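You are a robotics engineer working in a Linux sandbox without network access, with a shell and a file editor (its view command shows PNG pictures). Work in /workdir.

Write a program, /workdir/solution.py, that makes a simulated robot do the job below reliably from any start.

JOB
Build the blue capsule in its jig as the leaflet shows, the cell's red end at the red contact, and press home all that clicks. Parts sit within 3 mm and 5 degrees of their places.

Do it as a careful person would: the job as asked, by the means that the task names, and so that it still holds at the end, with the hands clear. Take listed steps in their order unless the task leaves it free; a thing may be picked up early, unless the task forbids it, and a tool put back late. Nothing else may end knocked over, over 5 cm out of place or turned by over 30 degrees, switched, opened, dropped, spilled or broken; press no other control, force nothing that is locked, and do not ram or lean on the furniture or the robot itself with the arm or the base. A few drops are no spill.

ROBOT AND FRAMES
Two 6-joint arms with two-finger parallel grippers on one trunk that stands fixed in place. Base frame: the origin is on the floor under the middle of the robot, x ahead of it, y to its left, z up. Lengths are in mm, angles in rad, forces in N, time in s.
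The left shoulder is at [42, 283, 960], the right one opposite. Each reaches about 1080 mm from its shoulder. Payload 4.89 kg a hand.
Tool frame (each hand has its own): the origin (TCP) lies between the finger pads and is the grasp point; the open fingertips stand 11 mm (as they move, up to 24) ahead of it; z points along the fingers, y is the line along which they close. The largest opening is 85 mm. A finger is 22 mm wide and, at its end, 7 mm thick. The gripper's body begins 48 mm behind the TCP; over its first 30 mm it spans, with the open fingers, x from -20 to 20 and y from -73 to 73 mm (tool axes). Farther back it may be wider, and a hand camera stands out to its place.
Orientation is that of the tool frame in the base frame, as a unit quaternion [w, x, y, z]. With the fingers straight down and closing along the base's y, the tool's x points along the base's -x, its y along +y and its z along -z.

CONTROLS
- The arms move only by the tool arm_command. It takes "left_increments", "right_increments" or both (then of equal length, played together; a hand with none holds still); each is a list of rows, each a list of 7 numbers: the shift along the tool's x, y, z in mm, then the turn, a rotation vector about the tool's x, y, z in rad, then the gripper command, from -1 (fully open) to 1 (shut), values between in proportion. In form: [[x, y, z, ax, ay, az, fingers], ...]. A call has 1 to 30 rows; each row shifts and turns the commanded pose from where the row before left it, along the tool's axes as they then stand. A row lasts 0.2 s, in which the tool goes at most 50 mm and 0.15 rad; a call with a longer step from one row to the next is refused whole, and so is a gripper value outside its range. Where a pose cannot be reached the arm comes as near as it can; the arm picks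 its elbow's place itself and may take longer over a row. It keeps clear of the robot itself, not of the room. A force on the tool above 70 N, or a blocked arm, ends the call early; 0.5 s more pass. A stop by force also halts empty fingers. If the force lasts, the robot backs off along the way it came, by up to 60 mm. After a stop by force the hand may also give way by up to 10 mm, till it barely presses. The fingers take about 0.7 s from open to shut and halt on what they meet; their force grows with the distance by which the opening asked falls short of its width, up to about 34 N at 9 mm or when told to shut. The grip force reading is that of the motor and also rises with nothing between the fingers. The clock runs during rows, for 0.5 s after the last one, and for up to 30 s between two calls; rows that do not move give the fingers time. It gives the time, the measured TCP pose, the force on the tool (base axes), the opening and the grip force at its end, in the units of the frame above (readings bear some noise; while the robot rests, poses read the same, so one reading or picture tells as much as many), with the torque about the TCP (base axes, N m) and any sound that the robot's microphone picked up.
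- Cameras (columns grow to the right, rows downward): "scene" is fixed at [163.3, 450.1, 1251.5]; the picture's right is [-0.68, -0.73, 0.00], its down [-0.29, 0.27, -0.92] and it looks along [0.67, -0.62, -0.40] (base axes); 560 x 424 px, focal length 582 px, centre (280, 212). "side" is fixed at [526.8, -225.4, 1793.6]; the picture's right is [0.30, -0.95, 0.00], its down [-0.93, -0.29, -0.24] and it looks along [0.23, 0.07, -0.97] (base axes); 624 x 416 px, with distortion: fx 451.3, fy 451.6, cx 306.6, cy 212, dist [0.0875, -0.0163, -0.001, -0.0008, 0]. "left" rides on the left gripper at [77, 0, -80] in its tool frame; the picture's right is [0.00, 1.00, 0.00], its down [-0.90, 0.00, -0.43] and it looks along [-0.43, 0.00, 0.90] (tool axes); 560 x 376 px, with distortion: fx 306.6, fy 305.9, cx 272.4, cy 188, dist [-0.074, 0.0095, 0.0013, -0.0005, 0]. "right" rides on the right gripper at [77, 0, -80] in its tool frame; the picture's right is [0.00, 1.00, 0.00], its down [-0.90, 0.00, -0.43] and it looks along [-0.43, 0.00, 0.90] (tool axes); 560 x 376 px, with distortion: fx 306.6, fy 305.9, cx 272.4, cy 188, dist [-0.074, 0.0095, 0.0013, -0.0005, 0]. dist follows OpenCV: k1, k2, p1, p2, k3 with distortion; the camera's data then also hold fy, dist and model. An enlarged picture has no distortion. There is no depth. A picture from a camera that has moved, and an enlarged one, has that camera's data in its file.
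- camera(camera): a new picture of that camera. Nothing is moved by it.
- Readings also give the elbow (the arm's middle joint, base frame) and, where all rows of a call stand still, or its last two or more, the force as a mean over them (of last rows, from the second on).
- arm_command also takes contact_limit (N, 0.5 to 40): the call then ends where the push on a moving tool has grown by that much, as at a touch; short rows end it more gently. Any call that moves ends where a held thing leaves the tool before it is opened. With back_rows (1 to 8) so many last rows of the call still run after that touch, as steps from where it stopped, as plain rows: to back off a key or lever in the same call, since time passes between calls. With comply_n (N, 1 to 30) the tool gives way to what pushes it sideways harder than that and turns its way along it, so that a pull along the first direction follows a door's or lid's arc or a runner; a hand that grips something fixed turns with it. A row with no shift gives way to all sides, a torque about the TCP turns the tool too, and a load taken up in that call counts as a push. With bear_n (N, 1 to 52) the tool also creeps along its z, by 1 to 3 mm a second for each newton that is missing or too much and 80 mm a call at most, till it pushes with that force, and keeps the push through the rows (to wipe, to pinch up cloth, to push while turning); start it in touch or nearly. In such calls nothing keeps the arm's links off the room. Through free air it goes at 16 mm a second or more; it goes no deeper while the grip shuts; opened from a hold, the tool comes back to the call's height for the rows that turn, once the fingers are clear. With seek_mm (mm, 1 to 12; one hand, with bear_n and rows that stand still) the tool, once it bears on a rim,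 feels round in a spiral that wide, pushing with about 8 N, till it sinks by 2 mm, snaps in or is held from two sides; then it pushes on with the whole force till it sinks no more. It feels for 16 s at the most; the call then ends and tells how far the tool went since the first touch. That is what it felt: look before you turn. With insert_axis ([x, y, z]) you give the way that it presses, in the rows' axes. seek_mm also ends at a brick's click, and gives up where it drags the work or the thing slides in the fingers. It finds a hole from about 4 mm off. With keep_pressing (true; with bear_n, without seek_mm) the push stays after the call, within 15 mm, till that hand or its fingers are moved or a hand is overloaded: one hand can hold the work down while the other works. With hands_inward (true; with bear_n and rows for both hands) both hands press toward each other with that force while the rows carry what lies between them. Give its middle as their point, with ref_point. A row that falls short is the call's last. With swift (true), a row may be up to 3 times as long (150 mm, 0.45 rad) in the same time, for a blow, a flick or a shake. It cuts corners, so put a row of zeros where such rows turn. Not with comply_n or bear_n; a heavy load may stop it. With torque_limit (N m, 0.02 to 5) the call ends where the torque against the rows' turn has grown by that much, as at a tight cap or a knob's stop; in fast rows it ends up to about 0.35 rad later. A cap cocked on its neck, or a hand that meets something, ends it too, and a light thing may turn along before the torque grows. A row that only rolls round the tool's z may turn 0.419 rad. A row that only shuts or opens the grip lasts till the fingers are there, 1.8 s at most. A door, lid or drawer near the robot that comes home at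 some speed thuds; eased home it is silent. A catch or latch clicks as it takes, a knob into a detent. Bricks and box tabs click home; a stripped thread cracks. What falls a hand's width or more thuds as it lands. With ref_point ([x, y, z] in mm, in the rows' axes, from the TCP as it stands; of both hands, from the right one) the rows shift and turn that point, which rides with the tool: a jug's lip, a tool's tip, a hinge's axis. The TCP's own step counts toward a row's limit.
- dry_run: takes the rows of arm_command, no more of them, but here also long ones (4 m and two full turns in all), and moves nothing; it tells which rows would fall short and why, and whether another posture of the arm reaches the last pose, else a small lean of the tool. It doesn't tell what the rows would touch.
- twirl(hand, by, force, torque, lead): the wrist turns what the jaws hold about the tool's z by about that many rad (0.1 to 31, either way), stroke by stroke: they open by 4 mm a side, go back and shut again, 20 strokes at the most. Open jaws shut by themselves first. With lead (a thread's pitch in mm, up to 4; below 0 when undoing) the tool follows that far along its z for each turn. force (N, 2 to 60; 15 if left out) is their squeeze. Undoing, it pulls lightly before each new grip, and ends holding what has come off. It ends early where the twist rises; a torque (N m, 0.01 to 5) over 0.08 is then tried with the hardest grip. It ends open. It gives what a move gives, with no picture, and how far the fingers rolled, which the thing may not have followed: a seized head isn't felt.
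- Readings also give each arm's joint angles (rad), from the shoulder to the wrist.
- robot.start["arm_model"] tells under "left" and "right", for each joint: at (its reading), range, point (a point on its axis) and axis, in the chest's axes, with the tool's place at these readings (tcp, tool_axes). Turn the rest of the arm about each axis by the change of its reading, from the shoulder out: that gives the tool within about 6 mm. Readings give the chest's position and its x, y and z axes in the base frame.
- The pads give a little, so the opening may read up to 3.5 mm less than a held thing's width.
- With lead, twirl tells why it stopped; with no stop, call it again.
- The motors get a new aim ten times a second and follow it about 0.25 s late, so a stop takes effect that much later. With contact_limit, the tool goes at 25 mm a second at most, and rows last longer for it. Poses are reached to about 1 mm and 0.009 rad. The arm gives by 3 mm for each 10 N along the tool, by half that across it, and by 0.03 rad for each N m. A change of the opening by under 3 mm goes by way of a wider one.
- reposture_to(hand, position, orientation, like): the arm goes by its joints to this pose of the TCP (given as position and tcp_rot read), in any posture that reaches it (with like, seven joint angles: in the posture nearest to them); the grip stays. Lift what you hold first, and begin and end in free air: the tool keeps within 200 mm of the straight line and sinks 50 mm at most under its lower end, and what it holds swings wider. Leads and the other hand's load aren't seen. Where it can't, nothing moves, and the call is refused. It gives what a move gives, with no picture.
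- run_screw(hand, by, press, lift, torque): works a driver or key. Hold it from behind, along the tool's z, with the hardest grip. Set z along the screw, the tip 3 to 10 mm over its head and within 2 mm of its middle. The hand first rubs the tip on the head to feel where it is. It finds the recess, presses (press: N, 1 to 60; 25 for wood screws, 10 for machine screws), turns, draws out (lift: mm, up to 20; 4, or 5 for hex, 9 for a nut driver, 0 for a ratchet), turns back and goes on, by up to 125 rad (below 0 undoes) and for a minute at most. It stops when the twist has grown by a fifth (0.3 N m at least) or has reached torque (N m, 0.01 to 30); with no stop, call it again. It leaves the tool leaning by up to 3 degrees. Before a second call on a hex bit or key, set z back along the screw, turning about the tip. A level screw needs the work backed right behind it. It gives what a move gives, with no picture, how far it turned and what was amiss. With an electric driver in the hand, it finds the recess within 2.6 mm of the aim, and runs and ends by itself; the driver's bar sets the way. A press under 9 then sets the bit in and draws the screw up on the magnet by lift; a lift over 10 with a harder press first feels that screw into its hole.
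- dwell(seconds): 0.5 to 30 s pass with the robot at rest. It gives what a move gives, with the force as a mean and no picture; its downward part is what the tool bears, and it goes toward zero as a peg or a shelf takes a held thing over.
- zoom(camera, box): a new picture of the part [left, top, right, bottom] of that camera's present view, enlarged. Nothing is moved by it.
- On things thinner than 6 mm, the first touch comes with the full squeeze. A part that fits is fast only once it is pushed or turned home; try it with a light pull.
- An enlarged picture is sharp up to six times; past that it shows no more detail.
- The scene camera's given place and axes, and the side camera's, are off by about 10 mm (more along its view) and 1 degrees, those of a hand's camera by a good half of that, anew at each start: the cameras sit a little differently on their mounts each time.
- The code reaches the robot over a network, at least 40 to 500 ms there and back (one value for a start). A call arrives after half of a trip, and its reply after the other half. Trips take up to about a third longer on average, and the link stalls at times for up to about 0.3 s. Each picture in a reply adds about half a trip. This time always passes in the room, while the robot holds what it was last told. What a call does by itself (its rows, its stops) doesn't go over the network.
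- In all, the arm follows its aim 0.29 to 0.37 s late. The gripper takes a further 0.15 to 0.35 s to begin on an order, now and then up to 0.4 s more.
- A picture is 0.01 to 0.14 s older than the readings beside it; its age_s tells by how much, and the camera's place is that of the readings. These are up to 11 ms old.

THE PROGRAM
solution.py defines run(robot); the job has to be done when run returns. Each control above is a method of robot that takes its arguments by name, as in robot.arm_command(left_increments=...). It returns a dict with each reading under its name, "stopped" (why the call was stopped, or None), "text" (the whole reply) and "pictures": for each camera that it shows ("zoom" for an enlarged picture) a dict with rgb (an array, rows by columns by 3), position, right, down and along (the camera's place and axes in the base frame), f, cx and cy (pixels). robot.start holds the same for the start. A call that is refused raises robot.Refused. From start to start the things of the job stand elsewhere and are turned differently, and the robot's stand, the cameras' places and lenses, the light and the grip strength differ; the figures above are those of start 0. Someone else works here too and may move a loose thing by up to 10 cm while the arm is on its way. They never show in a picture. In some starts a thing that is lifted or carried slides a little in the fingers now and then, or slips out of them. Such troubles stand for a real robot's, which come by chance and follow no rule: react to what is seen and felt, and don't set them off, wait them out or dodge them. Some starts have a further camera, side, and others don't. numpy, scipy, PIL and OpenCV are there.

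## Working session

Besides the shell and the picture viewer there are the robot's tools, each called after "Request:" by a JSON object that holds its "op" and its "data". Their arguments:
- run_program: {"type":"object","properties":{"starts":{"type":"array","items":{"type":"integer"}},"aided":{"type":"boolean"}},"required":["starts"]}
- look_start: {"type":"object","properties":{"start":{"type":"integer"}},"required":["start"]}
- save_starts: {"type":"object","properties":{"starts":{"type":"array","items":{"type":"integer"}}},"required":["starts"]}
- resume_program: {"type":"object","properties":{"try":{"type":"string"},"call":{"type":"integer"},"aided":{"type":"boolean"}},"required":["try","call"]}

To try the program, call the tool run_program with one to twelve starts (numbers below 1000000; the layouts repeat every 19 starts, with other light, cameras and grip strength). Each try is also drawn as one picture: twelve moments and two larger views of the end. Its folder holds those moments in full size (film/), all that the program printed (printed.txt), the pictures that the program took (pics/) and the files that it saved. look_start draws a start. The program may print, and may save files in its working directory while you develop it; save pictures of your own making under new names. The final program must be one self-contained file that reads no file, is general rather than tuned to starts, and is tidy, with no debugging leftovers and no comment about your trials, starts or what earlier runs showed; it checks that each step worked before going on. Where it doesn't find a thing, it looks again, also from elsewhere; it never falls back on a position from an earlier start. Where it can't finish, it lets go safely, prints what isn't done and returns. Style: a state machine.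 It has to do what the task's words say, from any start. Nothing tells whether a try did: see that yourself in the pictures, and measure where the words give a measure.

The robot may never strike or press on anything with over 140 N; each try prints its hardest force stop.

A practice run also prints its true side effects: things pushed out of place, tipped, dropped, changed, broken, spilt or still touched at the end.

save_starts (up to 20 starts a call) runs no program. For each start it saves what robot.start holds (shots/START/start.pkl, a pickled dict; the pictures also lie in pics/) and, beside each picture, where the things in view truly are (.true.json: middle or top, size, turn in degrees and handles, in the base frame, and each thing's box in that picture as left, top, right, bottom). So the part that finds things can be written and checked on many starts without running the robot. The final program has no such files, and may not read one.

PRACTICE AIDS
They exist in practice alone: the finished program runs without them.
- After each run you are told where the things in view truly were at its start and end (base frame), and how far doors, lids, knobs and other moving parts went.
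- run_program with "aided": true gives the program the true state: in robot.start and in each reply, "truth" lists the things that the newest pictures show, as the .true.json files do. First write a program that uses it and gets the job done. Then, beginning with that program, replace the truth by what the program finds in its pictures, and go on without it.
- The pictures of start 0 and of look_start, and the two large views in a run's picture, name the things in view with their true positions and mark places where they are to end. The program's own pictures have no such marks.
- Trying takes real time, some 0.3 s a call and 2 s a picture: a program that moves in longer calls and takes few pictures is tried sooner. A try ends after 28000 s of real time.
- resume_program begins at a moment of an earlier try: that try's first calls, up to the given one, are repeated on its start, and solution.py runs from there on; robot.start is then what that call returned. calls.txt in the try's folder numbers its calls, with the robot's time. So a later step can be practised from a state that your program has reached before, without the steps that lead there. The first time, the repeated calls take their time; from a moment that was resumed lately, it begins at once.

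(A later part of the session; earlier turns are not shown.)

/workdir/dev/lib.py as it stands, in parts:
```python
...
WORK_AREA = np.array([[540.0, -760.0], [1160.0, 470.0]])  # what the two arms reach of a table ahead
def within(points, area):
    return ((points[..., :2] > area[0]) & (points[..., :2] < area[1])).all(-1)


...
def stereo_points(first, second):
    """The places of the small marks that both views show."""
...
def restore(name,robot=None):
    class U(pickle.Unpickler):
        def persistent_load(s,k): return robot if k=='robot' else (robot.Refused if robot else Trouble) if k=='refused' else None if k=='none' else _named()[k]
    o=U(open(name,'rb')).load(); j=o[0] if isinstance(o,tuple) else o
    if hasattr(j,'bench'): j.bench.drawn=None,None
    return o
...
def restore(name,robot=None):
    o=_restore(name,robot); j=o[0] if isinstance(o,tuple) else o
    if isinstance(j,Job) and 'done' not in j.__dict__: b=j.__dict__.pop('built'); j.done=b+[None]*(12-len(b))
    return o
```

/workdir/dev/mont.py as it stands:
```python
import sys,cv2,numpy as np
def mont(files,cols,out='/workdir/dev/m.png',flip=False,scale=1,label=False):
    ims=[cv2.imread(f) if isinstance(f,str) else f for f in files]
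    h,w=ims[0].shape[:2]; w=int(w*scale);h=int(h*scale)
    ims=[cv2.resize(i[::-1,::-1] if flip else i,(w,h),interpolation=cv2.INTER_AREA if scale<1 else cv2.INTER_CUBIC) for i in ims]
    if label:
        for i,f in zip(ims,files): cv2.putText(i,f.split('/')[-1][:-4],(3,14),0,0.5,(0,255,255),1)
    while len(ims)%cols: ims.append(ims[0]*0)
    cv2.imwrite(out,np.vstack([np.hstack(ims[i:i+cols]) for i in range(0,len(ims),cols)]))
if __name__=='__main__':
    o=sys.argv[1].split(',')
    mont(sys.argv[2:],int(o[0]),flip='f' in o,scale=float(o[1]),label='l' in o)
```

Request:
{"op": "run_program", "data": {"starts": [175,176,177,183,184,185,186,187,188,189,190,191], "aided": true}}

```text
start 175: the program ran to its end; ended at 908 s after 539 calls; force stops 0; side effects: none; picture: runs/034_start175/film.png
truly, at the start (base frame, mm): rubber buffer middle [915.0, -7.0, 758.0], turned -173.0 degrees; rubber buffer middle [915.0, -53.0, 758.0], turned 140.0 degrees; brass sensor middle [794.0, -6.0, 757.0], turned -57.0 degrees; drying cartridge middle [677.0, 122.0, 758.0], turned 174.0 degrees; logger board middle [627.0, -341.0, 747.0], turned 68.0 degrees; green cell middle [633.0, 6.0, 749.0], turned 49.0 degrees; radio module middle [883.0, -138.0, 748.0], turned -17.0 degrees; beeper module middle [819.0, -523.0, 748.0], turned -38.0 degrees; upper shell middle [881.0, -388.0, 753.0], turned -103.0 degrees; push pin middle [878.0, 203.0, 756.0], turned 164.0 degrees; push pin middle [714.0, -486.0, 751.0], turned 160.0 degrees; rubber bung middle [621.0, -436.0, 747.0], turned -150.0 degrees; kitting block middle [738.0, -390.0, 749.0], turned -90.0 degrees; kitting block middle [838.0, 113.0, 749.0], turned -88.0 degrees; lower shell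 middle [808.0, -145.0, 771.0], turned -90.0 degrees
truly, at the end (base frame, mm): rubber buffer middle [808.0, -71.0, 769.0], turned 124.0 degrees; rubber buffer middle [808.0, -219.0, 769.0], turned -145.0 degrees; brass sensor middle [808.0, -174.0, 768.0], turned -24.0 degrees; drying cartridge middle [808.0, -197.0, 769.0], turned -123.0 degrees; logger board middle [808.0, -122.0, 782.0], turned -90.0 degrees; green cell middle [808.0, -121.0, 763.0], turned -90.0 degrees; radio module middle [808.0, -124.0, 786.0], turned -90.0 degrees; beeper module middle [810.0, -148.0, 785.0], turned -90.0 degrees; upper shell middle [808.0, -145.0, 787.0], turned -90.0 degrees; push pin middle [808.0, -71.0, 798.0], turned 156.0 degrees; push pin middle [808.0, -219.0, 798.0], turned -176.0 degrees; rubber bung middle [808.0, -145.0, 802.0], turned -126.0 degrees; kitting block middle [738.0, -390.0, 749.0], turned -90.0 degrees
built 12

start 176: the program ran to its end; ended at 986 s after 622 calls; force stops 0; side effects: none; picture: runs/034_start176/film.png
truly, at the start (base frame, mm): rubber buffer middle [833.0, 73.0, 776.0], turned 146.0 degrees; rubber buffer middle [838.0, -77.0, 758.0], turned 59.0 degrees; brass sensor middle [872.0, 232.0, 751.0], turned -18.0 degrees; drying cartridge middle [866.0, 36.0, 776.0], turned -115.0 degrees; logger board middle [894.0, -562.0, 747.0], turned 175.0 degrees; green cell middle [766.0, -79.0, 749.0], turned 175.0 degrees; radio module middle [754.0, -135.0, 748.0], turned 77.0 degrees; beeper module middle [793.0, -498.0, 760.0], turned -22.0 degrees; upper shell middle [1065.0, -416.0, 753.0], turned -116.0 degrees; push pin middle [781.0, -219.0, 751.0], turned -99.0 degrees; push pin middle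 [969.0, -377.0, 751.0], turned -19.0 degrees; rubber bung middle [773.0, -275.0, 747.0], turned 111.0 degrees; kitting block middle [828.0, -423.0, 749.0], turned -94.0 degrees; lower shell middle [908.0, -195.0, 771.0], turned -90.0 degrees
truly, at the end (base frame, mm): rubber buffer middle [908.0, -121.0, 769.0], turned -177.0 degrees; rubber buffer middle [907.0, -269.0, 769.0], turned -42.0 degrees; brass sensor middle [908.0, -223.0, 768.0], turned 49.0 degrees; drying cartridge middle [908.0, -247.0, 769.0], turned -51.0 degrees; logger board middle [907.0, -172.0, 782.0], turned -90.0 degrees; green cell middle [908.0, -171.0, 763.0], turned -90.0 degrees; radio module middle [907.0, -174.0, 786.0], turned -89.0 degrees; beeper module middle [909.0, -198.0, 785.0], turned -90.0 degrees; upper shell middle [1065.0, -416.0, 753.0], turned -116.0 degrees; push pin middle [781.0, -219.0, 751.0], turned -99.0 degrees; push pin middle [969.0, -377.0, 751.0], turned -19.0 degrees; rubber bung middle [773.0, -275.0, 747.0], turned 111.0 degrees; kitting block middle [828.0, -423.0, 749.0], turned -94.0 degrees; lower shell middle [908.0, -195.0, 771.0], turned -90.0 degrees; steel parts dish middle [1248.0, -616.0, 761.0], turned -90.0 degrees; capsule leaflet middle [1182.0, -75.0, 873.0], turned -91.0 degrees
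built 8

start 177: the program ran to its end; ended at 1218 s after 660 calls; force stops 0; side effects: none; picture: runs/034_start177/film.png
truly, at the start (base frame, mm): rubber buffer middle [632.0, -217.0, 758.0], turned 55.0 degrees; rubber buffer middle [680.0, 12.0, 752.0], turned -87.0 degrees; brass sensor middle [647.0, -85.0, 757.0], turned -48.0 degrees; drying cartridge middle [927.0, -143.0, 758.0], turned 50.0 degrees; logger board middle [790.0, -623.0, 747.0], turned 78.0 degrees; green cell middle [857.0, 152.0, 749.0], turned 83.0 degrees; radio module middle [937.0, 46.0, 748.0], turned 31.0 degrees; beeper module middle [820.0, -507.0, 748.0], turned 76.0 degrees; upper shell middle [940.0, -606.0, 753.0], turned 175.0 degrees; push pin middle [910.0, -269.0, 751.0], turned 6.0 degrees; push pin middle [682.0, -610.0, 751.0], turned 45.0 degrees; rubber bung middle [725.0, -337.0, 747.0], turned 30.0 degrees; kitting block middle [807.0, 7.0, 749.0], turned -87.0 degrees; kitting block middle [738.0, -490.0, 749.0], turned -90.0 degrees; lower shell middle [808.0, -245.0, 771.0], turned -90.0 degrees
truly, at the end (base frame, mm): rubber buffer middle [808.0, -319.0, 769.0], turned -40.0 degrees; rubber buffer middle [808.0, -171.0, 769.0], turned 94.0 degrees; brass sensor middle [808.0, -273.0, 768.0], turned -150.0 degrees; drying cartridge middle [808.0, -297.0, 769.0], turned 135.0 degrees; logger board middle [808.0, -222.0, 782.0], turned -90.0 degrees; green cell middle [808.0, -221.0, 763.0], turned -90.0 degrees; radio module middle [808.0, -224.0, 786.0], turned -89.0 degrees; beeper module middle [810.0, -248.0, 785.0], turned -90.0 degrees; upper shell middle [808.0, -245.0, 787.0], turned -90.0 degrees; push pin middle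 [808.0, -171.0, 798.0], turned 14.0 degrees; push pin middle [808.0, -319.0, 798.0], turned 79.0 degrees; rubber bung middle [808.0, -245.0, 802.0], turned 47.0 degrees; kitting block middle [738.0, -490.0, 749.0], turned -90.0 degrees
built 12

start 183: the program ran to its end; ended at 830 s after 438 calls; force stops 0; side effects: logger radio is still touched; picture: runs/034_start183/film.png
truly, at the start (base frame, mm): rubber buffer middle [926.0, 105.0, 776.0], turned 170.0 degrees; rubber buffer middle [973.0, 115.0, 758.0], turned -9.0 degrees; brass sensor middle [745.0, -242.0, 757.0], turned -76.0 degrees; drying cartridge middle [707.0, 126.0, 758.0], turned 75.0 degrees; logger board middle [851.0, -542.0, 747.0], turned -79.0 degrees; green cell middle [712.0, -104.0, 749.0], turned -24.0 degrees; radio module middle [759.0, 222.0, 748.0], turned 167.0 degrees; beeper module middle [969.0, -321.0, 748.0], turned -167.0 degrees; upper shell middle [989.0, -426.0, 753.0], turned 0.0 degrees; push pin middle [765.0, 7.0, 751.0], turned -53.0 degrees; push pin middle [720.0, -180.0, 751.0], turned -78.0 degrees; rubber bung middle [769.0, -294.0, 747.0], turned 25.0 degrees; kitting block middle [838.0, 120.0, 749.0], turned -90.0 degrees; lower shell middle [858.0, -145.0, 771.0], turned -90.0 degrees; kitting block middle [788.0, -390.0, 749.0], turned -90.0 degrees
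truly, at the end (base frame, mm): rubber buffer middle [858.0, -220.0, 769.0], turned -129.0 degrees; rubber buffer middle [858.0, -72.0, 769.0], turned 72.0 degrees; brass sensor middle [858.0, -174.0, 768.0], turned -167.0 degrees; drying cartridge middle [858.0, -198.0, 769.0], turned -46.0 degrees; logger board middle [740.0, -29.0, 747.0], turned -93.0 degrees; green cell middle [858.0, -122.0, 763.0], turned -90.0 degrees; radio module middle [739.0, -31.0, 754.0], turned -90.0 degrees; beeper module middle [740.0, -55.0, 750.0], turned 87.0 degrees; upper shell middle [989.0, -426.0, 753.0], turned 0.0 degrees; push pin middle [782.0, 8.0, 746.0], turned -74.0 degrees; push pin middle [720.0, -180.0, 751.0], turned -78.0 degrees; rubber bung middle [769.0, -294.0, 747.0], turned 25.0 degrees; lower shell middle [858.0, -146.0, 771.0], turned -90.0 degrees; kitting block middle [838.0, 120.0, 749.0], turned -90.0 degrees; kitting block middle [788.0, -390.0, 749.0], turned -90.0 degrees; capsule leaflet middle [1134.0, -95.0, 873.0], turned -80.0 degrees
built 6

start 184: the program ran to its end; ended at 1594 s after 931 calls; force stops 0; side effects: none; picture: runs/034_start184/film.png
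truly, at the start (base frame, mm): rubber buffer middle [802.0, 114.0, 776.0], turned 37.0 degrees; rubber buffer middle [853.0, 118.0, 776.0], turned 65.0 degrees; brass sensor middle [735.0, 58.0, 751.0], turned 115.0 degrees; drying cartridge middle [721.0, 165.0, 776.0], turned 144.0 degrees; logger board middle [752.0, -414.0, 765.0], turned -70.0 degrees; green cell middle [938.0, -88.0, 753.0], turned -21.0 degrees; radio module middle [984.0, -29.0, 748.0], turned 141.0 degrees; beeper module middle [793.0, -149.0, 748.0], turned -151.0 degrees; upper shell middle [920.0, -399.0, 753.0], turned 64.0 degrees; push pin middle [686.0, -213.0, 751.0], turned -140.0 degrees; push pin middle [800.0, -263.0, 750.0], turned 134.0 degrees; rubber bung middle [755.0, -492.0, 747.0], turned -162.0 degrees; kitting block middle [744.0, -387.0, 749.0], turned -89.0 degrees; kitting block middle [816.0, 160.0, 749.0], turned -65.0 degrees; lower shell middle [858.0, -145.0, 771.0], turned -90.0 degrees
truly, at the end (base frame, mm): rubber buffer middle [858.0, -219.0, 769.0], turned 78.0 degrees; rubber buffer middle [858.0, -71.0, 769.0], turned 123.0 degrees; brass sensor middle [858.0, -173.0, 768.0], turned -7.0 degrees; drying cartridge middle [858.0, -197.0, 769.0], turned -160.0 degrees; logger board middle [858.0, -122.0, 782.0], turned -90.0 degrees; green cell middle [858.0, -121.0, 763.0], turned -90.0 degrees; radio module middle [858.0, -124.0, 786.0], turned -90.0 degrees; beeper module middle [860.0, -148.0, 785.0], turned 90.0 degrees; upper shell middle [858.0, -145.0, 787.0], turned 90.0 degrees; push pin middle [858.0, -71.0, 798.0], turned -128.0 degrees; push pin middle [858.0, -219.0, 798.0], turned -43.0 degrees; rubber bung middle [858.0, -145.0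, 802.0], turned -128.0 degrees; kitting block middle [744.0, -387.0, 749.0], turned -89.0 degrees
built 12

start 185: the program ran to its end; ended at 1675 s after 1120 calls; force stops 0; side effects: logger pin0 on the floor; picture: runs/034_start185/film.png
truly, at the start (base frame, mm): rubber buffer middle [901.0, -34.0, 752.0], turned 86.0 degrees; rubber buffer middle [749.0, 201.0, 776.0], turned 29.0 degrees; brass sensor middle [666.0, 194.0, 757.0], turned -120.0 degrees; drying cartridge middle [635.0, 128.0, 758.0], turned -129.0 degrees; logger board middle [652.0, -109.0, 747.0], turned -177.0 degrees; green cell middle [941.0, 259.0, 749.0], turned -84.0 degrees; radio module middle [704.0, -19.0, 748.0], turned -153.0 degrees; beeper module middle [840.0, -276.0, 748.0], turned 135.0 degrees; upper shell middle [957.0, -404.0, 753.0], turned 61.0 degrees; push pin middle [747.0, -34.0, 751.0], turned -115.0 degrees; push pin middle [667.0, -175.0, 751.0], turned -166.0 degrees; rubber bung middle [683.0, -483.0, 747.0], turned 5.0 degrees; kitting block middle [738.0, -340.0, 749.0], turned -90.0 degrees; lower shell middle [808.0, -95.0, 771.0], turned -90.0 degrees; kitting block middle [823.0, 212.0, 749.0], turned -73.0 degrees
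truly, at the end (base frame, mm): rubber buffer middle [809.0, -169.0, 769.0], turned -53.0 degrees; rubber buffer middle [809.0, -20.0, 769.0], turned -58.0 degrees; brass sensor middle [808.0, -123.0, 768.0], turned -71.0 degrees; drying cartridge middle [808.0, -146.0, 769.0], turned 145.0 degrees; logger board middle [808.0, -72.0, 782.0], turned -90.0 degrees; green cell middle [808.0, -71.0, 763.0], turned -90.0 degrees; radio module middle [808.0, -74.0, 786.0], turned -90.0 degrees; beeper module middle [810.0, -97.0, 785.0], turned 90.0 degrees; upper shell middle [808.0, -95.0, 787.0], turned 90.0 degrees; push pin middle [681.0, 136.0, 7.0], turned 33.0 degrees; push pin middle [808.0, -21.0, 798.0], turned -158.0 degrees; rubber bung middle [683.0, -483.0, 747.0], turned 5.0 degrees; lower shell middle [808.0, -95.0, 771.0], turned -90.0 degrees
built 10

start 186: the program ran to its end; ended at 758 s after 510 calls; force stops 0; side effects: logger beeper on the floor; picture: runs/034_start186/film.png
truly, at the start (base frame, mm): rubber buffer middle [626.0, -99.0, 758.0], turned 154.0 degrees; rubber buffer middle [852.0, 151.0, 758.0], turned 3.0 degrees; brass sensor middle [712.0, -274.0, 757.0], turned -164.0 degrees; drying cartridge middle [600.0, -179.0, 758.0], turned 114.0 degrees; logger board middle [789.0, -552.0, 757.0], turned 2.0 degrees; green cell middle [790.0, -94.0, 749.0], turned 143.0 degrees; radio module middle [652.0, 100.0, 748.0], turned 151.0 degrees; beeper module middle [726.0, -582.0, 748.0], turned 81.0 degrees; upper shell middle [920.0, -598.0, 753.0], turned 87.0 degrees; push pin middle [948.0, -202.0, 751.0], turned -138.0 degrees; push pin middle [660.0, -279.0, 751.0], turned -109.0 degrees; rubber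 bung middle [736.0, -214.0, 748.0], turned -56.0 degrees; kitting block middle [788.0, 20.0, 749.0], turned -90.0 degrees; lower shell middle [808.0, -245.0, 771.0], turned -90.0 degrees; kitting block middle [716.0, -467.0, 749.0], turned -88.0 degrees
truly, at the end (base frame, mm): rubber buffer middle [808.0, -319.0, 769.0], turned 44.0 degrees; rubber buffer middle [808.0, -171.0, 769.0], turned -105.0 degrees; brass sensor middle [808.0, -273.0, 768.0], turned -75.0 degrees; drying cartridge middle [808.0, -297.0, 769.0], turned 11.0 degrees; logger board middle [808.0, -222.0, 782.0], turned -90.0 degrees; green cell middle [808.0, -221.0, 763.0], turned -90.0 degrees; radio module middle [652.0, 100.0, 748.0], turned 151.0 degrees; beeper module middle [516.0, -349.0, 7.0], turned 3.0 degrees; upper shell middle [920.0, -598.0, 753.0], turned 87.0 degrees; push pin middle [948.0, -202.0, 751.0], turned -138.0 degrees; push pin middle [660.0, -279.0, 751.0], turned -109.0 degrees; rubber bung middle [736.0, -214.0, 748.0], turned -56.0 degrees; kitting block middle [716.0, -467.0, 749.0], turned -88.0 degrees; kitting block middle [788.0, 20.0, 749.0], turned -90.0 degrees
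built 6

start 187: the program ran to its end; ended at 478 s after 373 calls; force stops 0; side effects: none; picture: runs/034_start187/film.png
truly, at the start (base frame, mm): rubber buffer middle [735.0, -122.0, 758.0], turned -134.0 degrees; rubber buffer middle [1039.0, -260.0, 758.0], turned -10.0 degrees; brass sensor middle [875.0, 165.0, 757.0], turned -17.0 degrees; drying cartridge middle [819.0, 121.0, 758.0], turned 49.0 degrees; logger board middle [866.0, -434.0, 763.0], turned -178.0 degrees; green cell middle [794.0, -143.0, 749.0], turned 127.0 degrees; radio module middle [900.0, -92.0, 748.0], turned -69.0 degrees; beeper module middle [734.0, -579.0, 760.0], turned -20.0 degrees; upper shell middle [986.0, -635.0, 753.0], turned -142.0 degrees; push pin middle [764.0, -380.0, 751.0], turned -116.0 degrees; push pin middle [764.0, -244.0, 751.0], turned -155.0 degrees; rubber bung middle [937.0, -492.0, 747.0], turned 51.0 degrees; kitting block middle [792.0, -500.0, 749.0], turned -88.0 degrees
truly, at the end (base frame, mm): rubber buffer middle [735.0, -122.0, 758.0], turned -134.0 degrees; rubber buffer middle [1039.0, -260.0, 758.0], turned -10.0 degrees; brass sensor middle [898.0, -299.0, 773.0], turned -155.0 degrees; drying cartridge middle [819.0, 121.0, 758.0], turned 49.0 degrees; logger board middle [866.0, -434.0, 763.0], turned -178.0 degrees; green cell middle [908.0, -221.0, 763.0], turned -90.0 degrees; radio module middle [900.0, -92.0, 748.0], turned -69.0 degrees; beeper module middle [734.0, -579.0, 760.0], turned -20.0 degrees; upper shell middle [986.0, -635.0, 753.0], turned -142.0 degrees; push pin middle [764.0, -380.0, 751.0], turned -116.0 degrees; push pin middle [764.0, -244.0, 751.0], turned -155.0 degrees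; rubber bung middle [937.0, -492.0, 747.0], turned 51.0 degrees; lower shell middle [908.0, -245.0, 771.0], turned -90.0 degrees; kitting block middle [792.0, -500.0, 749.0], turned -88.0 degrees
built 1

start 188: the program ran to its end; ended at 1703 s after 836 calls; force stops 0; side effects: none; picture: runs/034_start188/film.png
truly, at the start (base frame, mm): rubber buffer middle [630.0, 45.0, 758.0], turned -170.0 degrees; rubber buffer middle [660.0, -27.0, 758.0], turned -97.0 degrees; brass sensor middle [721.0, -192.0, 751.0], turned 95.0 degrees; drying cartridge middle [688.0, 187.0, 758.0], turned 43.0 degrees; logger board middle [747.0, -377.0, 765.0], turned 166.0 degrees; green cell middle [700.0, -95.0, 749.0], turned 17.0 degrees; radio module middle [871.0, -49.0, 748.0], turned -77.0 degrees; beeper module middle [818.0, -549.0, 748.0], turned -14.0 degrees; upper shell middle [1042.0, -428.0, 753.0], turned 129.0 degrees; push pin middle [678.0, -207.0, 751.0], turned -20.0 degrees; push pin middle [894.0, -311.0, 751.0], turned -60.0 degrees; rubber bung middle [606.0, -477.0, 747.0], turned -122.0 degrees; kitting block middle [726.0, -433.0, 749.0], turned -73.0 degrees; lower shell middle [808.0, -195.0, 771.0], turned -90.0 degrees
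truly, at the end (base frame, mm): rubber buffer middle [808.0, -121.0, 769.0], turned -96.0 degrees; rubber buffer middle [809.0, -269.0, 769.0], turned -29.0 degrees; brass sensor middle [808.0, -224.0, 768.0], turned 123.0 degrees; drying cartridge middle [808.0, -247.0, 769.0], turned 101.0 degrees; logger board middle [808.0, -173.0, 782.0], turned -90.0 degrees; green cell middle [808.0, -171.0, 763.0], turned -90.0 degrees; radio module middle [809.0, -175.0, 786.0], turned -90.0 degrees; beeper module middle [811.0, -198.0, 785.0], turned -90.0 degrees; upper shell middle [808.0, -195.0, 787.0], turned 90.0 degrees; push pin middle [808.0, -121.0, 798.0], turned 106.0 degrees; push pin middle [808.0, -269.0, 798.0], turned -120.0 degrees; rubber bung middle [808.0, -195.0, 802.0], turned 166.0 degrees; kitting block middle [726.0, -433.0, 749.0], turned -73.0 degrees
built 12

start 189: the program ran to its end; ended at 355 s after 279 calls; force stops 0; side effects: logger cell on the floor; logger pin1 on the floor; picture: runs/034_start189/film.png
truly, at the start (base frame, mm): rubber buffer middle [632.0, 188.0, 758.0], turned 52.0 degrees; rubber buffer middle [828.0, 186.0, 769.0], turned 88.0 degrees; brass sensor middle [760.0, 48.0, 757.0], turned -146.0 degrees; drying cartridge middle [900.0, 112.0, 758.0], turned 110.0 degrees; logger board middle [699.0, -125.0, 747.0], turned 136.0 degrees; green cell middle [848.0, 63.0, 749.0], turned -161.0 degrees; radio module middle [704.0, -11.0, 748.0], turned -86.0 degrees; beeper module middle [925.0, -113.0, 748.0], turned -38.0 degrees; upper shell middle [799.0, -493.0, 753.0], turned -179.0 degrees; push pin middle [883.0, -56.0, 751.0], turned 128.0 degrees; push pin middle [621.0,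 -161.0, 751.0], turned -120.0 degrees; rubber bung middle [630.0, -7.0, 747.0], turned -73.0 degrees; kitting block middle [788.0, 170.0, 749.0], turned -90.0 degrees; lower shell middle [808.0, -95.0, 771.0], turned -90.0 degrees; kitting block middle [738.0, -340.0, 749.0], turned -90.0 degrees
truly, at the end (base frame, mm): rubber buffer middle [632.0, 188.0, 758.0], turned 52.0 degrees; rubber buffer middle [828.0, 186.0, 769.0], turned 88.0 degrees; brass sensor middle [760.0, 48.0, 757.0], turned -146.0 degrees; drying cartridge middle [900.0, 112.0, 758.0], turned 110.0 degrees; logger board middle [698.0, -126.0, 747.0], turned 135.0 degrees; green cell middle [371.0, -405.0, 9.0], turned -113.0 degrees; radio module middle [704.0, -11.0, 748.0], turned -86.0 degrees; beeper module middle [925.0, -113.0, 748.0], turned -38.0 degrees; upper shell middle [799.0, -493.0, 753.0], turned -179.0 degrees; push pin middle [883.0, -56.0, 751.0], turned 128.0 degrees; push pin middle [372.0, -141.0, 7.0], turned -97.0 degrees; rubber bung middle [630.0, -7.0, 747.0], turned -73.0 degrees; lower shell middle [808.0, -96.0, 771.0], turned -90.0 degrees; kitting block middle [738.0, -340.0, 749.0], turned -90.0 degrees
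built 0

start 190: the program ran to its end; ended at 1181 s after 715 calls; force stops 0; side effects: none; picture: runs/034_start190/film.png
truly, at the start (base frame, mm): rubber buffer middle [615.0, -27.0, 758.0], turned 18.0 degrees; rubber buffer middle [715.0, 38.0, 751.0], turned -3.0 degrees; brass sensor middle [852.0, 198.0, 775.0], turned 17.0 degrees; drying cartridge middle [649.0, 29.0, 758.0], turned 146.0 degrees; logger board middle [913.0, -191.0, 747.0], turned -29.0 degrees; green cell middle [799.0, 17.0, 749.0], turned -173.0 degrees; radio module middle [713.0, -78.0, 748.0], turned -85.0 degrees; beeper module middle [645.0, -265.0, 748.0], turned 18.0 degrees; upper shell middle [969.0, -460.0, 753.0], turned -49.0 degrees; push pin middle [922.0, -129.0, 751.0], turned 17.0 degrees; push pin middle [629.0, -323.0, 751.0], turned 170.0 degrees; rubber bung middle [823.0, -457.0, 747.0], turned -17.0 degrees; kitting block middle [738.0, -390.0, 749.0], turned -90.0 degrees; kitting block middle [784.0, 145.0, 749.0], turned -93.0 degrees
truly, at the end (base frame, mm): rubber buffer middle [808.0, -219.0, 769.0], turned 82.0 degrees; rubber buffer middle [808.0, -71.0, 769.0], turned -111.0 degrees; brass sensor middle [808.0, -174.0, 768.0], turned 85.0 degrees; drying cartridge middle [808.0, -197.0, 769.0], turned -161.0 degrees; logger board middle [808.0, -122.0, 782.0], turned -90.0 degrees; green cell middle [808.0, -121.0, 763.0], turned -90.0 degrees; radio module middle [808.0, -124.0, 786.0], turned -90.0 degrees; beeper module middle [810.0, -147.0, 785.0], turned -90.0 degrees; upper shell middle [808.0, -145.0, 787.0], turned -90.0 degrees; push pin middle [808.0, -71.0, 798.0], turned 24.0 degrees; push pin middle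 [808.0, -219.0, 798.0], turned 180.0 degrees; rubber bung middle [808.0, -145.0, 802.0], turned 6.0 degrees; kitting block middle [738.0, -390.0, 749.0], turned -90.0 degrees
built 12

start 191: the program ran to its end; ended at 1311 s after 687 calls; force stops 0; side effects: none; picture: runs/034_start191/film.png
truly, at the start (base frame, mm): rubber buffer middle [820.0, 296.0, 758.0], turned -39.0 degrees; rubber buffer middle [694.0, 57.0, 758.0], turned -89.0 degrees; brass sensor middle [775.0, 289.0, 757.0], turned -112.0 degrees; drying cartridge middle [800.0, 38.0, 758.0], turned -95.0 degrees; logger board middle [624.0, -292.0, 765.0], turned -172.0 degrees; green cell middle [892.0, 56.0, 749.0], turned -111.0 degrees; radio module middle [922.0, -28.0, 748.0], turned -120.0 degrees; beeper module middle [928.0, -176.0, 748.0], turned -76.0 degrees; upper shell middle [914.0, -421.0, 753.0], turned -167.0 degrees; push pin middle [706.0, -63.0, 751.0], turned 147.0 degrees; push pin middle [716.0, -460.0, 751.0], turned -176.0 degrees; rubber bung middle [925.0, -233.0, 747.0], turned 73.0 degrees; kitting block middle [691.0, -332.0, 749.0], turned -82.0 degrees; lower shell middle [808.0, -95.0, 771.0], turned -90.0 degrees; kitting block middle [787.0, 172.0, 749.0], turned -89.0 degrees
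truly, at the end (base frame, mm): rubber buffer middle [808.0, -22.0, 769.0], turned 45.0 degrees; rubber buffer middle [808.0, -169.0, 769.0], turned -32.0 degrees; brass sensor middle [808.0, -124.0, 768.0], turned 160.0 degrees; drying cartridge middle [808.0, -148.0, 769.0], turned -29.0 degrees; logger board middle [808.0, -73.0, 782.0], turned -90.0 degrees; green cell middle [808.0, -71.0, 763.0], turned -90.0 degrees; radio module middle [922.0, -28.0, 748.0], turned -120.0 degrees; beeper module middle [661.0, -91.0, 746.0], turned 101.0 degrees; upper shell middle [914.0, -421.0, 753.0], turned -167.0 degrees; push pin middle [706.0, -63.0, 751.0], turned 147.0 degrees; push pin middle [716.0, -460.0, 751.0], turned -176.0 degrees; rubber bung middle [925.0, -233.0, 747.0], turned 73.0 degrees; kitting block middle [691.0, -332.0, 749.0], turned -82.0 degrees
built 6
```

```bash
cd /workdir; cp dev/clean_v1.py solution.py; echo == 175; grep -n "forgot\|TROUBLE" runs/034_start175/log.txt | cut -c1-220; echo == 176;  grep -n "forgot\|TROUBLE\|stock\|located upper" runs/034_start176/log.txt | cut -c1-620; echo == 177; grep -n "forgot\|TROUBLE" runs/034_start177/log.txt | cut -c1-150; for s in 183 184 185 186 187 188 189 190 191; do echo == $s; grep -A12 "DROP" runs/034_start$s/log.txt | grep "DROP\|located" | cut -c1-130; done
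```

```text
== 175
== 176
6:[98]   stock kitting block [909.  75. 749.] 0.94; kitting block [ 827. -424.  749.] 0.96; upper shell [1064. -417.  751.] 0.98; logger board [ 892. -563.  748.] 0.80; cell [765. -80. 750.] 0.82; rubber buffer [832.  72. 776.] 0.84; rubber buffer [837. -78. 759.] 0.79; sensor [870. 231. 751.] 0.80; drying cartridge [865.  36. 776.] 0.59; radio module [ 753. -136.  750.] 0.61; push pin [ 968. -378.  752.] 0.84; push pin [ 780. -220.  752.] 0.80; rubber bung [ 772. -276.  748.] 0.82; beeper module [ 792. -498.  762.] 0.79
11:[114]   stock kitting block [909.  75. 749.] 0.94; kitting block [ 827. -424.  749.] 0.96; upper shell [1064. -417.  751.] 0.98; logger board [ 892. -563.  748.] 0.80; rubber buffer [832.  72. 776.] 0.84; rubber buffer [837. -78. 759.] 0.79; sensor [870. 231. 751.] 0.80; drying cartridge [865.  36. 776.] 0.59; radio module [ 753. -136.  750.] 0.61; push pin [ 968. -378.  752.] 0.84; push pin [ 780. -220.  752.] 0.80; rubber bung [ 772. -276.  748.] 0.82; beeper module [ 792. -498.  762.] 0.79; cell [723.  -9. 749.] 0.81
210:[388]   located upper shell [1063.6 -416.7  739.2] yaw -116.1 tilt 0.5 0.98 moved [-0.38  0.42  1.08]
213:[388] TROUBLE there is no way to take the upper shell
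218:[438]   stock kitting block [909.  75. 749.] 0.85; kitting block [ 827. -424.  749.] 0.96; upper shell [1064. -417.  751.] 0.98; push pin [ 968. -378.  751.] 0.88; push pin [ 780. -220.  753.] 0.85; rubber bung [ 772. -276.  747.] 0.80
221:[444]   located upper shell [1063.7 -416.8  739.4] yaw -116.1 tilt 0.6 0.99 moved [-0.27  0.08  1.06]
224:[444] TROUBLE there is no way to take the upper shell
229:[498]   stock kitting block [909.  76. 749.] 0.98; kitting block [ 827. -424.  749.] 0.97; upper shell [1064. -417.  752.] 0.98; push pin [ 968. -378.  753.] 0.84; push pin [ 780. -220.  752.] 0.78; rubber bung [ 772. -276.  748.] 0.82
232:[504]   located upper shell [1063.5 -416.6  739.4] yaw -116.2 tilt 0.5 0.98 moved [-0.23  0.46  0.68]
235:[504] TROUBLE there is no way to take the upper shell
240:[555]   stock kitting block [909.  75. 749.] 0.90; kitting block [ 827. -424.  749.] 0.95; upper shell [1064. -417.  751.] 0.98; push pin [ 968. -378.  751.] 0.87; push pin [ 779. -220.  751.] 0.79; rubber bung [ 772. -276.  747.] 0.81
243:[561]   located upper shell [1063.6 -416.8  739.4] yaw -116.1 tilt 0.8 0.99 moved [-0.61  0.28  1.24]
246:[561] TROUBLE there is no way to take the upper shell
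251:[614]   stock kitting block [909.  75. 749.] 0.81; kitting block [ 826. -423.  749.] 0.73; upper shell [1064. -417.  751.] 0.98; push pin [ 780. -220.  752.] 0.84; push pin [ 968. -378.  752.] 0.79; rubber bung [ 772. -277.  749.] 0.83
254:[620]   located upper shell [1063.5 -416.6  739.5] yaw -116.1 tilt 0.5 0.98 moved [-0.34  0.54  1.63]
257:[620] TROUBLE there is no way to take the upper shell
== 177
14:[115] TROUBLE the cell slipped out of the fingers
157:[316] TROUBLE the logger board is no longer where it was
198:[386] TROUBLE the right arm was stopped: stopped in row 16 (right hand): the held thing left the tool; the commanded pose is now the measured one
== 183
[209] DROP rubber buffer 11 13 [  0.29  74.06 102.7 ]
[219]   located rubber buffer [867.4  -3.  751.7] yaw -29.4 tilt 90.2 0.95 moved [ 16.99  83.92 -39.09]
[397] DROP radio module 9 10 [-0.56 20.51 55.28]
[406]   located radio module [ 858.4 -124.3  782.1] yaw -86.1 tilt 1.6 0.85 moved [ 0.23  0.69 -0.46]
== 184
[114] DROP cell 3 14 [24.94 66.48 76.94]
[122]   located cell [ 909.8 -193.7  749.4] yaw 15.9 tilt 63.3 0.00 moved [ -1.64 -61.79   8.16]
[394] DROP logger board 6 16 [-40.66 -88.07  63.44]
[402]   located logger board [ 794.7 -237.9  782.8] yaw 25.2 tilt 78.9 0.19 moved [-14.93  -3.56  28.32]
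[421]   located logger board [ 777.9 -284.4  750.6] yaw -75.8 tilt 16.6 0.64 moved [ 0.37  0.97 -0.18]
[459] DROP beeper module 6 14 [-43.09 141.33  62.68]
[467]   located beeper module [824.8  46.7 793.7] yaw 35.8 tilt 107.5 0.00 moved [14.76 49.83 43.57]
[486]   located beeper module [731.  -24.9 755.3] yaw 61.8 tilt 179.7 0.69 moved [ 0.03  0.98 -0.1 ]
[642] DROP radio module 14 23 [-24.07  33.17  62.1 ]
[650]   located radio module [823.7 -86.8 756.8] yaw -90.3 tilt 10.8 0.00 moved [-9.03 27.74  5.21]
[669]   located radio module [ 721.8 -119.3  756.2] yaw 57.5 tilt 179.8 0.63 moved [-1.11  1.63  2.61]
[757] DROP upper shell 11 15 [ 0.87 -0.63 50.53]
[766]   located upper shell [ 850.7 -194.7  773.9] yaw 94.9 tilt 15.4 0.92 moved [ -9.36 -50.73 -14.1 ]
== 185
[115] DROP cell 17 20 [-0.29 56.57 51.86]
[126]   located cell [805.8 -39.7 778.1] yaw 1.8 tilt 103.8 0.60 moved [-0.66  0.13 11.45]
[214] DROP drying cartridge 7 19 [-74.5   66.02  55.53]
[222]   located drying cartridge [739.4 -22.9 746.9] yaw 39.7 tilt 90.1 0.73 moved [-4.72 20.61 -1.24]
[298] DROP rubber buffer 12 14 [ -0.67  74.79 103.47]
[308]   located rubber buffer [807.5 -20.8 786.8] yaw 45.6 tilt 179.9 0.57 moved [  0.81  -0.07 -22.21]
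[314]   located rubber buffer [918.  -35.8 751.6] yaw 91.1 tilt 90.2 0.95 moved [ 0.08  0.01 -0.45]
[371] DROP rubber buffer 5 14 [17.1   6.88 60.19]
[379]   located rubber buffer [872.7 -42.6 754.7] yaw 12.4 tilt 70.6 0.00 moved [39.17 59.37  1.78]
[434]   located rubber buffer [890.3  -6.1 751. ] yaw -16.3 tilt 73.0 0.94 moved [-0.16  0.29 -0.89]
[491] DROP logger board 11 15 [-0.02 23.12 52.28]
[500]   located logger board [853.4 -63.  769.9] yaw -88.7 tilt 71.9 0.29 moved [52.74  9.24 -7.97]
[519]   located logger board [735.2 -83.4 745. ] yaw -114.4 tilt 9.6 0.73 moved [-0.48 -0.07  0.06]
[557] DROP beeper module 12 19 [-31.2  146.62  62.88]
[566]   located beeper module [787.3 106.  742.6] yaw -31.4 tilt 68.3 0.00 moved [ 4.81 56.65 -2.57]
[586]   located beeper module [789.2 105.9 746.9] yaw -63.6 tilt 90.5 0.85 moved [-0.59 -0.06  0.59]
[741] DROP radio module 6 10 [ 0.11 20.61 54.6 ]
[750]   located radio module [777.6 -83.8 749. ] yaw -91.1 tilt 30.3 0.38 moved [-33.58  -7.89 -34.99]
[770]   located radio module [761.1 -80.6 755. ] yaw -90.6 tilt 89.4 0.93 moved [-0.8   0.53  0.29]
[889] DROP push pin 4 8 [ 0.89 74.35 71.69]
[897]   located push pin [806.1  35.8 835.8] yaw 12.8 tilt 44.4 0.00 moved [ 5.39 58.4  35.74]
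[905]   located push pin [ 665.9 -175.2  739.9] yaw -38.5 tilt 0.3 0.88 moved [-0.39  0.09  0.43]
== 186
[330] DROP beeper module 11 25 [-52.4  -31.47  57.2 ]
[338]   located beeper module [ 735.2 -205.8  749.1] yaw -175.4 tilt 82.7 0.42 moved [-17.4   66.85  -6.09]
[356]   located beeper module [ 668.6 -419.1  743.7] yaw -22.1 tilt 1.7 0.00 moved [ 0.    3.64 -5.26]
== 187
[114] DROP cell 28 31 [ 0.08 56.23 52.96]
[123]   located cell [ 902.  -185.7  782.7] yaw -1.8 tilt 111.3 0.67 moved [-4.13  6.26 12.15]
[178] DROP sensor 19 23 [ -0.95 -29.83  35.11]
[187]   located sensor [ 891.9 -281.7  772. ] yaw 9.2 tilt 89.2 0.48 moved [-10.55 -23.3   13.57]
[206]   located sensor [ 891.9 -281.9  771.8] yaw 8.6 tilt 89.1 0.45 moved [-0.05  1.07 -0.15]
== 188
[111] DROP cell 13 19 [ 0.21 56.49 77.09]
[119]   located cell [ 809.4 -133.6  783.3] yaw -0.2 tilt 112.0 0.61 moved [-2.18  6.58 12.53]
[324] DROP logger board 15 16 [-0.35 22.93 53.33]
[333]   located logger board [ 807.  -169.6  778.4] yaw -88.6 tilt 10.4 0.73 moved [0.37 1.98 5.33]
[410] DROP radio module 7 10 [-0.23 20.3  53.97]
[419]   located radio module [ 874.  -152.8  761.9] yaw 89.5 tilt 105.6 0.00 moved [ 57.19  19.66 -31.13]
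[438]   located radio module [ 900.4 -150.4  747. ] yaw 22.2 tilt 88.4 0.75 moved [-2.84  3.61 -1.85]
[644] DROP push pin 4 9 [  0.45 -73.02  82.25]
[652]   located push pin [ 772.8 -303.5  797.1] yaw -14.3 tilt 141.8 -0.28 moved [-38.94 -42.52 -19.47]
[786] DROP rubber bung 7 19 [ -94.84 -130.02   56.76]
[794]   located rubber bung [ 677.8 -364.5  744.4] yaw 41.2 tilt 56.5 0.91 moved [-37.46 -34.39   0.65]
== 189
[134] DROP cell 27 37 [-33.88  35.57  63.42]
[142]   located cell [ 764.5 -202.2  746.9] yaw -3.3 tilt 73.7 0.00 moved [-25.19 -83.41  -2.55]
== 190
[145] DROP sensor 13 19 [ -0.33 -27.7   55.69]
[155]   located sensor [ 808.2 -121.8  761.1] yaw -2.2 tilt 90.7 0.00 moved [-1.18 32.37  2.21]
[174]   located sensor [ 647.3 -173.9  774.3] yaw 12.4 tilt 180.0 0.80 moved [ 0.75 -0.09 -2.45]
[497] DROP radio module 8 9 [-1.39 19.95 54.19]
[506]   located radio module [ 807.4 -123.4  784.1] yaw -86.8 tilt 1.2 0.88 moved [0.78 0.79 1.53]
[598] DROP push pin 9 13 [  0.06 -74.34  71.06]
[606]   located push pin [ 788.  -256.3  806.8] yaw 164.6 tilt 118.4 -0.51 moved [-30.06 -38.46  -6.39]
[622]   located push pin [ 756.  -255.4  754.6] yaw -76.4 tilt 89.8 0.86 moved [ 0.54 -0.47  0.3 ]
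== 191
[221] DROP drying cartridge 8 13 [  0.06 -52.69  53.02]
[230]   located drying cartridge [ 753.6 -136.4  740.8] yaw 5.4 tilt 20.3 0.00 moved [-49.81  15.18  -1.67]
[248]   located drying cartridge [684.7 -85.4 747.3] yaw -87.1 tilt 90.2 0.88 moved [-0.52  0.32 -0.12]
[303] DROP rubber buffer 15 17 [ 0.03 73.83 67.57]
[313]   located rubber buffer [807.7  45.3 751.4] yaw 1.6 tilt 90.0 0.87 moved [ -1.17  85.84 -40.06]
[430] DROP beeper module 12 17 [-43.72 195.66  65.61]
[439]   located beeper module [831.2  66.9 749.7] yaw 76.9 tilt 105.3 0.00 moved [ 58.68 -24.36 -18.88]
[459]   located beeper module [822.5  68.7 755.8] yaw 79.5 tilt 179.9 0.79 moved [-0.33 -0.12 -0.94]
```

```bash
cd /workdir; export OMP_NUM_THREADS=1; cat > dev/t36.py <<'E'
from dt import *
lib.log=lambda *a: print('     ',*a)
j,st=restore('runs/034_start176/s0388.pkl'); print(st,j.bench.leaflet.corners.round().tolist(),j.bench.table.round().tolist(),j.bench.level)
j,st=restore('runs/034_start176/s0011.pkl'); print(st,j.bench.leaflet.corners.round().tolist())
for vs in j.overviews.values():
    P=stereo_points(*vs); P=P[(P[:,2]>770)&within(P,WORK_AREA+[[0,0],[250,0]])]; print(len(P),P[P[:,1]<-300].round().tolist())
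for d in sorted(glob.glob('runs/034_*')):
    j,st=restore(sorted(glob.glob(d+'/s*.pkl'))[3]); c=j.bench.leaflet.corners; print(d[-3:],c[np.lexsort((c[:,1],c[:,2]>800))].round().tolist())
E
timeout 200 python3 dev/t36.py; ls runs/033_start175/pics/*.png | tail -32 | xargs -n1 basename | tr '\n' ' '; grep -n "STATE" runs/034_start175/log.txt | sed -n '22,45p' | tr '\n' ';'
```

```text
recover [[1077.0, -323.0, 740.0], [1086.0, 174.0, 740.0], [1242.0, -326.0, 1023.0], [1250.0, 171.0, 1023.0]] [[1126.0, -352.0], [1126.0, -348.0], [1027.0, 125.0], [885.0, 244.0], [885.0, 244.0], [884.0, 245.0], [883.0, 245.0], [882.0, 245.0], [881.0, 246.0], [879.0, 247.0], [877.0, 247.0], [875.0, 248.0], [873.0, 248.0], [872.0, 249.0], [870.0, 249.0], [869.0, 250.0], [868.0, 250.0], [867.0, 250.0], [866.0, 251.0], [866.0, 251.0], [865.0, 250.0], [733.0, -69.0], [733.0, -69.0], [733.0, -69.0], [733.0, -73.0], [733.0, -74.0], [733.0, -74.0], [733.0, -75.0], [732.0, -75.0], [732.0, -76.0], [732.0, -77.0], [732.0, -78.0], [732.0, -78.0], [732.0, -79.0], [732.0, -80.0], [732.0, -80.0], [732.0, -81.0], [732.0, -85.0], [732.0, -85.0], [751.0, -493.0], [854.0, -580.0], [854.0, -580.0], [928.0, -586.0], [1047.0, -508.0], [1047.0, -508.0], [1051.0, -506.0], [1054.0, -502.0], [1056.0, -498.0], [1123.0, -361.0], [1125.0, -357.0]] 740.0211602354399
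calibrate [[1080.0, -332.0, 750.0], [1091.0, 178.0, 750.0], [1244.0, -335.0, 1031.0], [1256.0, 174.0, 1031.0]]
197 [[901.0, -328.0, 773.0], [1231.0, -678.0, 772.0], [1266.0, -662.0, 770.0], [1260.0, -651.0, 793.0], [1291.0, -644.0, 779.0], [1323.0, -650.0, 772.0], [1284.0, -585.0, 784.0], [1151.0, -308.0, 867.0]]
153 [[897.0, -311.0, 1113.0]]
175 [[980.0, -306.0, 740.0], [975.0, 172.0, 740.0], [1144.0, -305.0, 1022.0], [1140.0, 174.0, 1022.0]]
176 [[1077.0, -323.0, 740.0], [1086.0, 174.0, 740.0], [1242.0, -326.0, 1023.0], [1250.0, 171.0, 1023.0]]
177 [[944.0, -469.0, 740.0], [1026.0, 11.0, 740.0], [1105.0, -497.0, 1024.0], [1188.0, -17.0, 1024.0]]
183 [[1081.0, -338.0, 740.0], [994.0, 124.0, 740.0], [1238.0, -308.0, 1019.0], [1151.0, 153.0, 1019.0]]
184 [[1037.0, -392.0, 740.0], [1081.0, 96.0, 740.0], [1203.0, -407.0, 1026.0], [1247.0, 82.0, 1026.0]]
185 [[996.0, -248.0, 740.0], [962.0, 221.0, 740.0], [1160.0, -236.0, 1025.0], [1126.0, 233.0, 1025.0]]
186 [[993.0, -517.0, 740.0], [979.0, -57.0, 740.0], [1155.0, -512.0, 1023.0], [1141.0, -52.0, 1023.0]]
187 [[1074.0, -364.0, 740.0], [1104.0, 128.0, 740.0], [1243.0, -375.0, 1032.0], [1273.0, 118.0, 1032.0]]
188 [[927.0, -313.0, 740.0], [942.0, 165.0, 740.0], [1092.0, -319.0, 1024.0], [1107.0, 159.0, 1024.0]]
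189 [[953.0, -209.0, 740.0], [958.0, 261.0, 740.0], [1116.0, -211.0, 1024.0], [1121.0, 259.0, 1024.0]]
190 [[969.0, -293.0, 740.0], [1010.0, 191.0, 740.0], [1131.0, -306.0, 1025.0], [1173.0, 177.0, 1025.0]]
191 [[1020.0, -363.0, 740.0], [978.0, 115.0, 740.0], [1182.0, -349.0, 1024.0], [1140.0, 129.0, 1024.0]]
139_zoom.png 155_zoom.png 158_zoom.png 160_zoom.png 162_zoom.png 172_zoom.png 173_zoom.png 184_zoom.png 185_zoom.png 188_zoom.png 190_zoom.png 193_zoom.png 196_zoom.png 205_zoom.png 206_zoom.png 217_zoom.png 218_zoom.png 222_zoom.png 224_zoom.png 226_zoom.png 230_zoom.png 236_zoom.png 238_zoom.png 241_zoom.png 243_zoom.png 244_zoom.png 245_zoom.png 246_zoom.png 248_zoom.png 249_zoom.png 250_zoom.png 251_zoom.png 46:[152] STATE push_home 1 cpu 37 clock 249.80;49:[155] STATE check 1 cpu 37 clock 256.20;51:[157] STATE tick_off 1 cpu 37 clock 256.20;52:[157] STATE next_step 2 cpu 37 clock 256.20;53:[157] STATE locate 2 cpu 37 clock 256.20;55:[164] STATE choose_grasp 2 cpu 37 clock 269.00;57:[164] STATE pick 2 cpu 39 clock 269.00;60:[172] STATE begin_fitting 2 cpu 39 clock 285.90;61:[172] STATE carry 2 cpu 39 clock 285.90;62:[174] STATE align 2 cpu 39 clock 295.50;64:[177] STATE insert 2 cpu 39 clock 297.10;69:[184] STATE push_home 2 cpu 39 clock 306.20;72:[187] STATE check 2 cpu 39 clock 312.00;74:[189] STATE tick_off 2 cpu 39 clock 312.00;75:[189] STATE next_step 3 cpu 39 clock 312.00;76:[189] STATE locate 3 cpu 39 clock 312.00;78:[196] STATE choose_grasp 3 cpu 40 clock 326.30;80:[196] STATE pick 3 cpu 41 clock 326.30;83:[204] STATE begin_fitting 3 cpu 41 clock 344.40;84:[204] STATE carry 3 cpu 41 clock 344.40;85:[206] STATE align 3 cpu 41 clock 351.20;87:[209] STATE insert 3 cpu 41 clock 352.80;92:[216] STATE push_home 3 cpu 41 clock 362.10;95:[219] STATE check 3 cpu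 41 clock 370.30;
```

```bash
cd /workdir; echo 183; sed -n '/DROP radio/,$p' runs/034_start183/log.txt | grep -v "STATE\|reply" | cut -c1-170 | head -20; echo 191; sed -n '/DROP beeper/,$p' runs/034_start191/log.txt | grep -v "STATE\|reply\|stock\|hover" | cut -c1-170 | head -70
```

```text
183
[397] DROP radio module 9 10 [-0.56 20.51 55.28]
[398] TROUBLE test drop
[406]   located radio module [ 858.4 -124.3  782.1] yaw -86.1 tilt 1.6 0.85 moved [ 0.23  0.69 -0.46]
[406]   plan 3.11 best 3.00 right w 14.60 tilt 10.20 tip [-2.91  0.   11.93] 
[408]   hover support 0.94
[413]   took 15.20 14.60
[417]     board 0.21 (([-0.11,  0.11,  0.01]), (0.0033830535728532076))
[417] TROUBLE the logger board is not seen on its pegs
[422]     lower 3 [0.74 0.02 6.7 ] F [-0.4  0.1  0.3]
[422] TROUBLE something is in the way under the radio module
[426]     lower 3 [ 0.74 -0.58  6.5 ] F [0.1 0.3 0.1]
[426] TROUBLE something is in the way under the radio module
[430]     lower 3 [ 0.99 -0.63  6.71] F [-0.3  0.  -0.2]
[430] TROUBLE something is in the way under the radio module
[434]     lower 3 [ 1.09 -1.03  6.21] F [-0.3  0.8 -0.8]
[434] TROUBLE something is in the way under the radio module
[438]     lower 3 [ 0.04 -1.38  6.1 ] F [-0.5  0.2 -0.4]
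[438] TROUBLE something is in the way under the radio module
[438] END 6
191
[430] DROP beeper module 12 17 [-43.72 195.66  65.61]
[431] TROUBLE test drop
[439]   located beeper module [831.2  66.9 749.7] yaw 76.9 tilt 105.3 0.00 moved [ 58.68 -24.36 -18.88]
[459]   located beeper module [822.5  68.7 755.8] yaw 79.5 tilt 179.9 0.79 moved [-0.33 -0.12 -0.94]
[459]   plan 8.00 best 3.84 left w 13.94 tilt 33.75 tip [-8.48 -0.    7.2 ] FERRY [ 683.  -162.8  762.4] yaw 118.7 tilt 90.0
[466]   took 13.80 13.94
[468]     lower 3 [ 0.24  1.   -2.29] F [ 0.7  0.4 -0.6]
[477]   located beeper module [ 686.4 -160.6  747.2] yaw 174.9 tilt 89.9 0.89 moved [  5.45   0.58 -12.97]
[477]   plan 5.29 best 3.84 right w 13.94 tilt 45.07 tip [-2.5  -2.5   1.51] FERRY [ 675.  -168.7  742.4] yaw -52.5 tilt 41.3
[485]   took 13.90 13.94
[487]     lower 3 [ 1.15 -0.11 -0.86] F [-0.1 -0.9  0.5]
[495]   located beeper module [ 682.  -166.7  747.1] yaw -101.6 tilt 89.7 0.85 moved [ 8.54  1.74 -0.23]
[495]   plan 6.07 best 3.84 right w 13.94 tilt 0.61 tip [ 2.05  2.05 16.7 ] FERRY [ 683.1 -165.9  742.4] yaw -165.0 tilt 41.3
[503]   took 13.80 13.94
[505]     lower 3 [-0.79  0.66 -0.18] F [-0.4  0.1  1.4]
[513]   located beeper module [ 674.4 -181.7  756.4] yaw 1.9 tilt 163.0 0.40 moved [ -3.81 -10.3    0.83]
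[573]   located beeper module [831.1 185.4 750.4] yaw 125.6 tilt 75.2 0.71 moved [ -8.52   9.77 -12.08]
[573] TROUBLE there is no way to take the beeper module
[595]   located beeper module [ 680.9 -170.3  747.3] yaw 148.2 tilt 90.2 0.85 moved [-0.54 -0.35  0.64]
[595]   plan 4.25 best 3.83 right w 13.94 tilt 33.99 tip [-0.8  -0.46  4.1 ] FERRY [704.5   2.6 742.4] yaw 172.5 tilt 41.3
[602]   took 13.90 13.94
[604]     lower 3 [ 0.25 -0.04 -0.5 ] F [0.3 0.5 0.1]
[612]   located beeper module [700.7  -0.6 747.1] yaw -57.1 tilt 89.5 0.83 moved [-6.19 -4.71 -0.58]
[612]   plan 4.21 best 3.83 right w 13.94 tilt 33.26 tip [0.8  0.46 4.1 ] FERRY [704.5   2.6 742.4] yaw -7.5 tilt 41.3
[619]   took 13.70 13.94
[621]     lower 3 [-0.27  0.63 -1.07] F [-0.2  0.2  0.1]
[630]   located beeper module [701.3  -0.4 747.2] yaw 123.4 tilt 89.0 0.83 moved [-5.11 -5.07  0.18]
[630]   plan 5.02 best 3.84 right w 13.94 tilt 7.07 tip [ 2.51  1.45 13.7 ] FERRY [664.1 -93.1 742.4] yaw 105.0 tilt 41.3
[638]   took 13.90 13.94
[640]     lower 3 [-0.13 -0.41 -1.42] F [-0.4  0.3  0.3]
[648]   located beeper module [661.  -91.4 747.2] yaw 54.0 tilt 89.5 0.84 moved [-5.16  3.7   0.42]
[648]   plan 5.20 best 3.84 left w 13.94 tilt 44.48 tip [-2.5  -2.5   1.51] FERRY [664.1 -93.1 742.4] yaw 105.0 tilt 41.3
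[656]   took 13.80 13.94
[658]     lower 3 [-0.76 -0.6  -0.81] F [0.1 0.1 1. ]
[667]   located beeper module [658.4 -93.3 747. ] yaw -120.5 tilt 89.6 0.82 moved [-7.57  1.25 -0.37]
[667]   plan 5.82 best 3.84 right w 13.94 tilt 2.92 tip [-1.04 -3.86 19.7 ] FERRY [665.1 -90.  740.6] yaw -90.0 tilt 41.3
[674]   took 13.50 13.94
[676]     lower 3 [ 0.93 -0.32 -0.57] F [-0.5 -0.7  1. ]
[684]   located beeper module [667.1 -90.9 740.6] yaw -31.6 tilt 42.6 0.90 moved [ 0.96 -1.55  0.37]
[687] END 6
```

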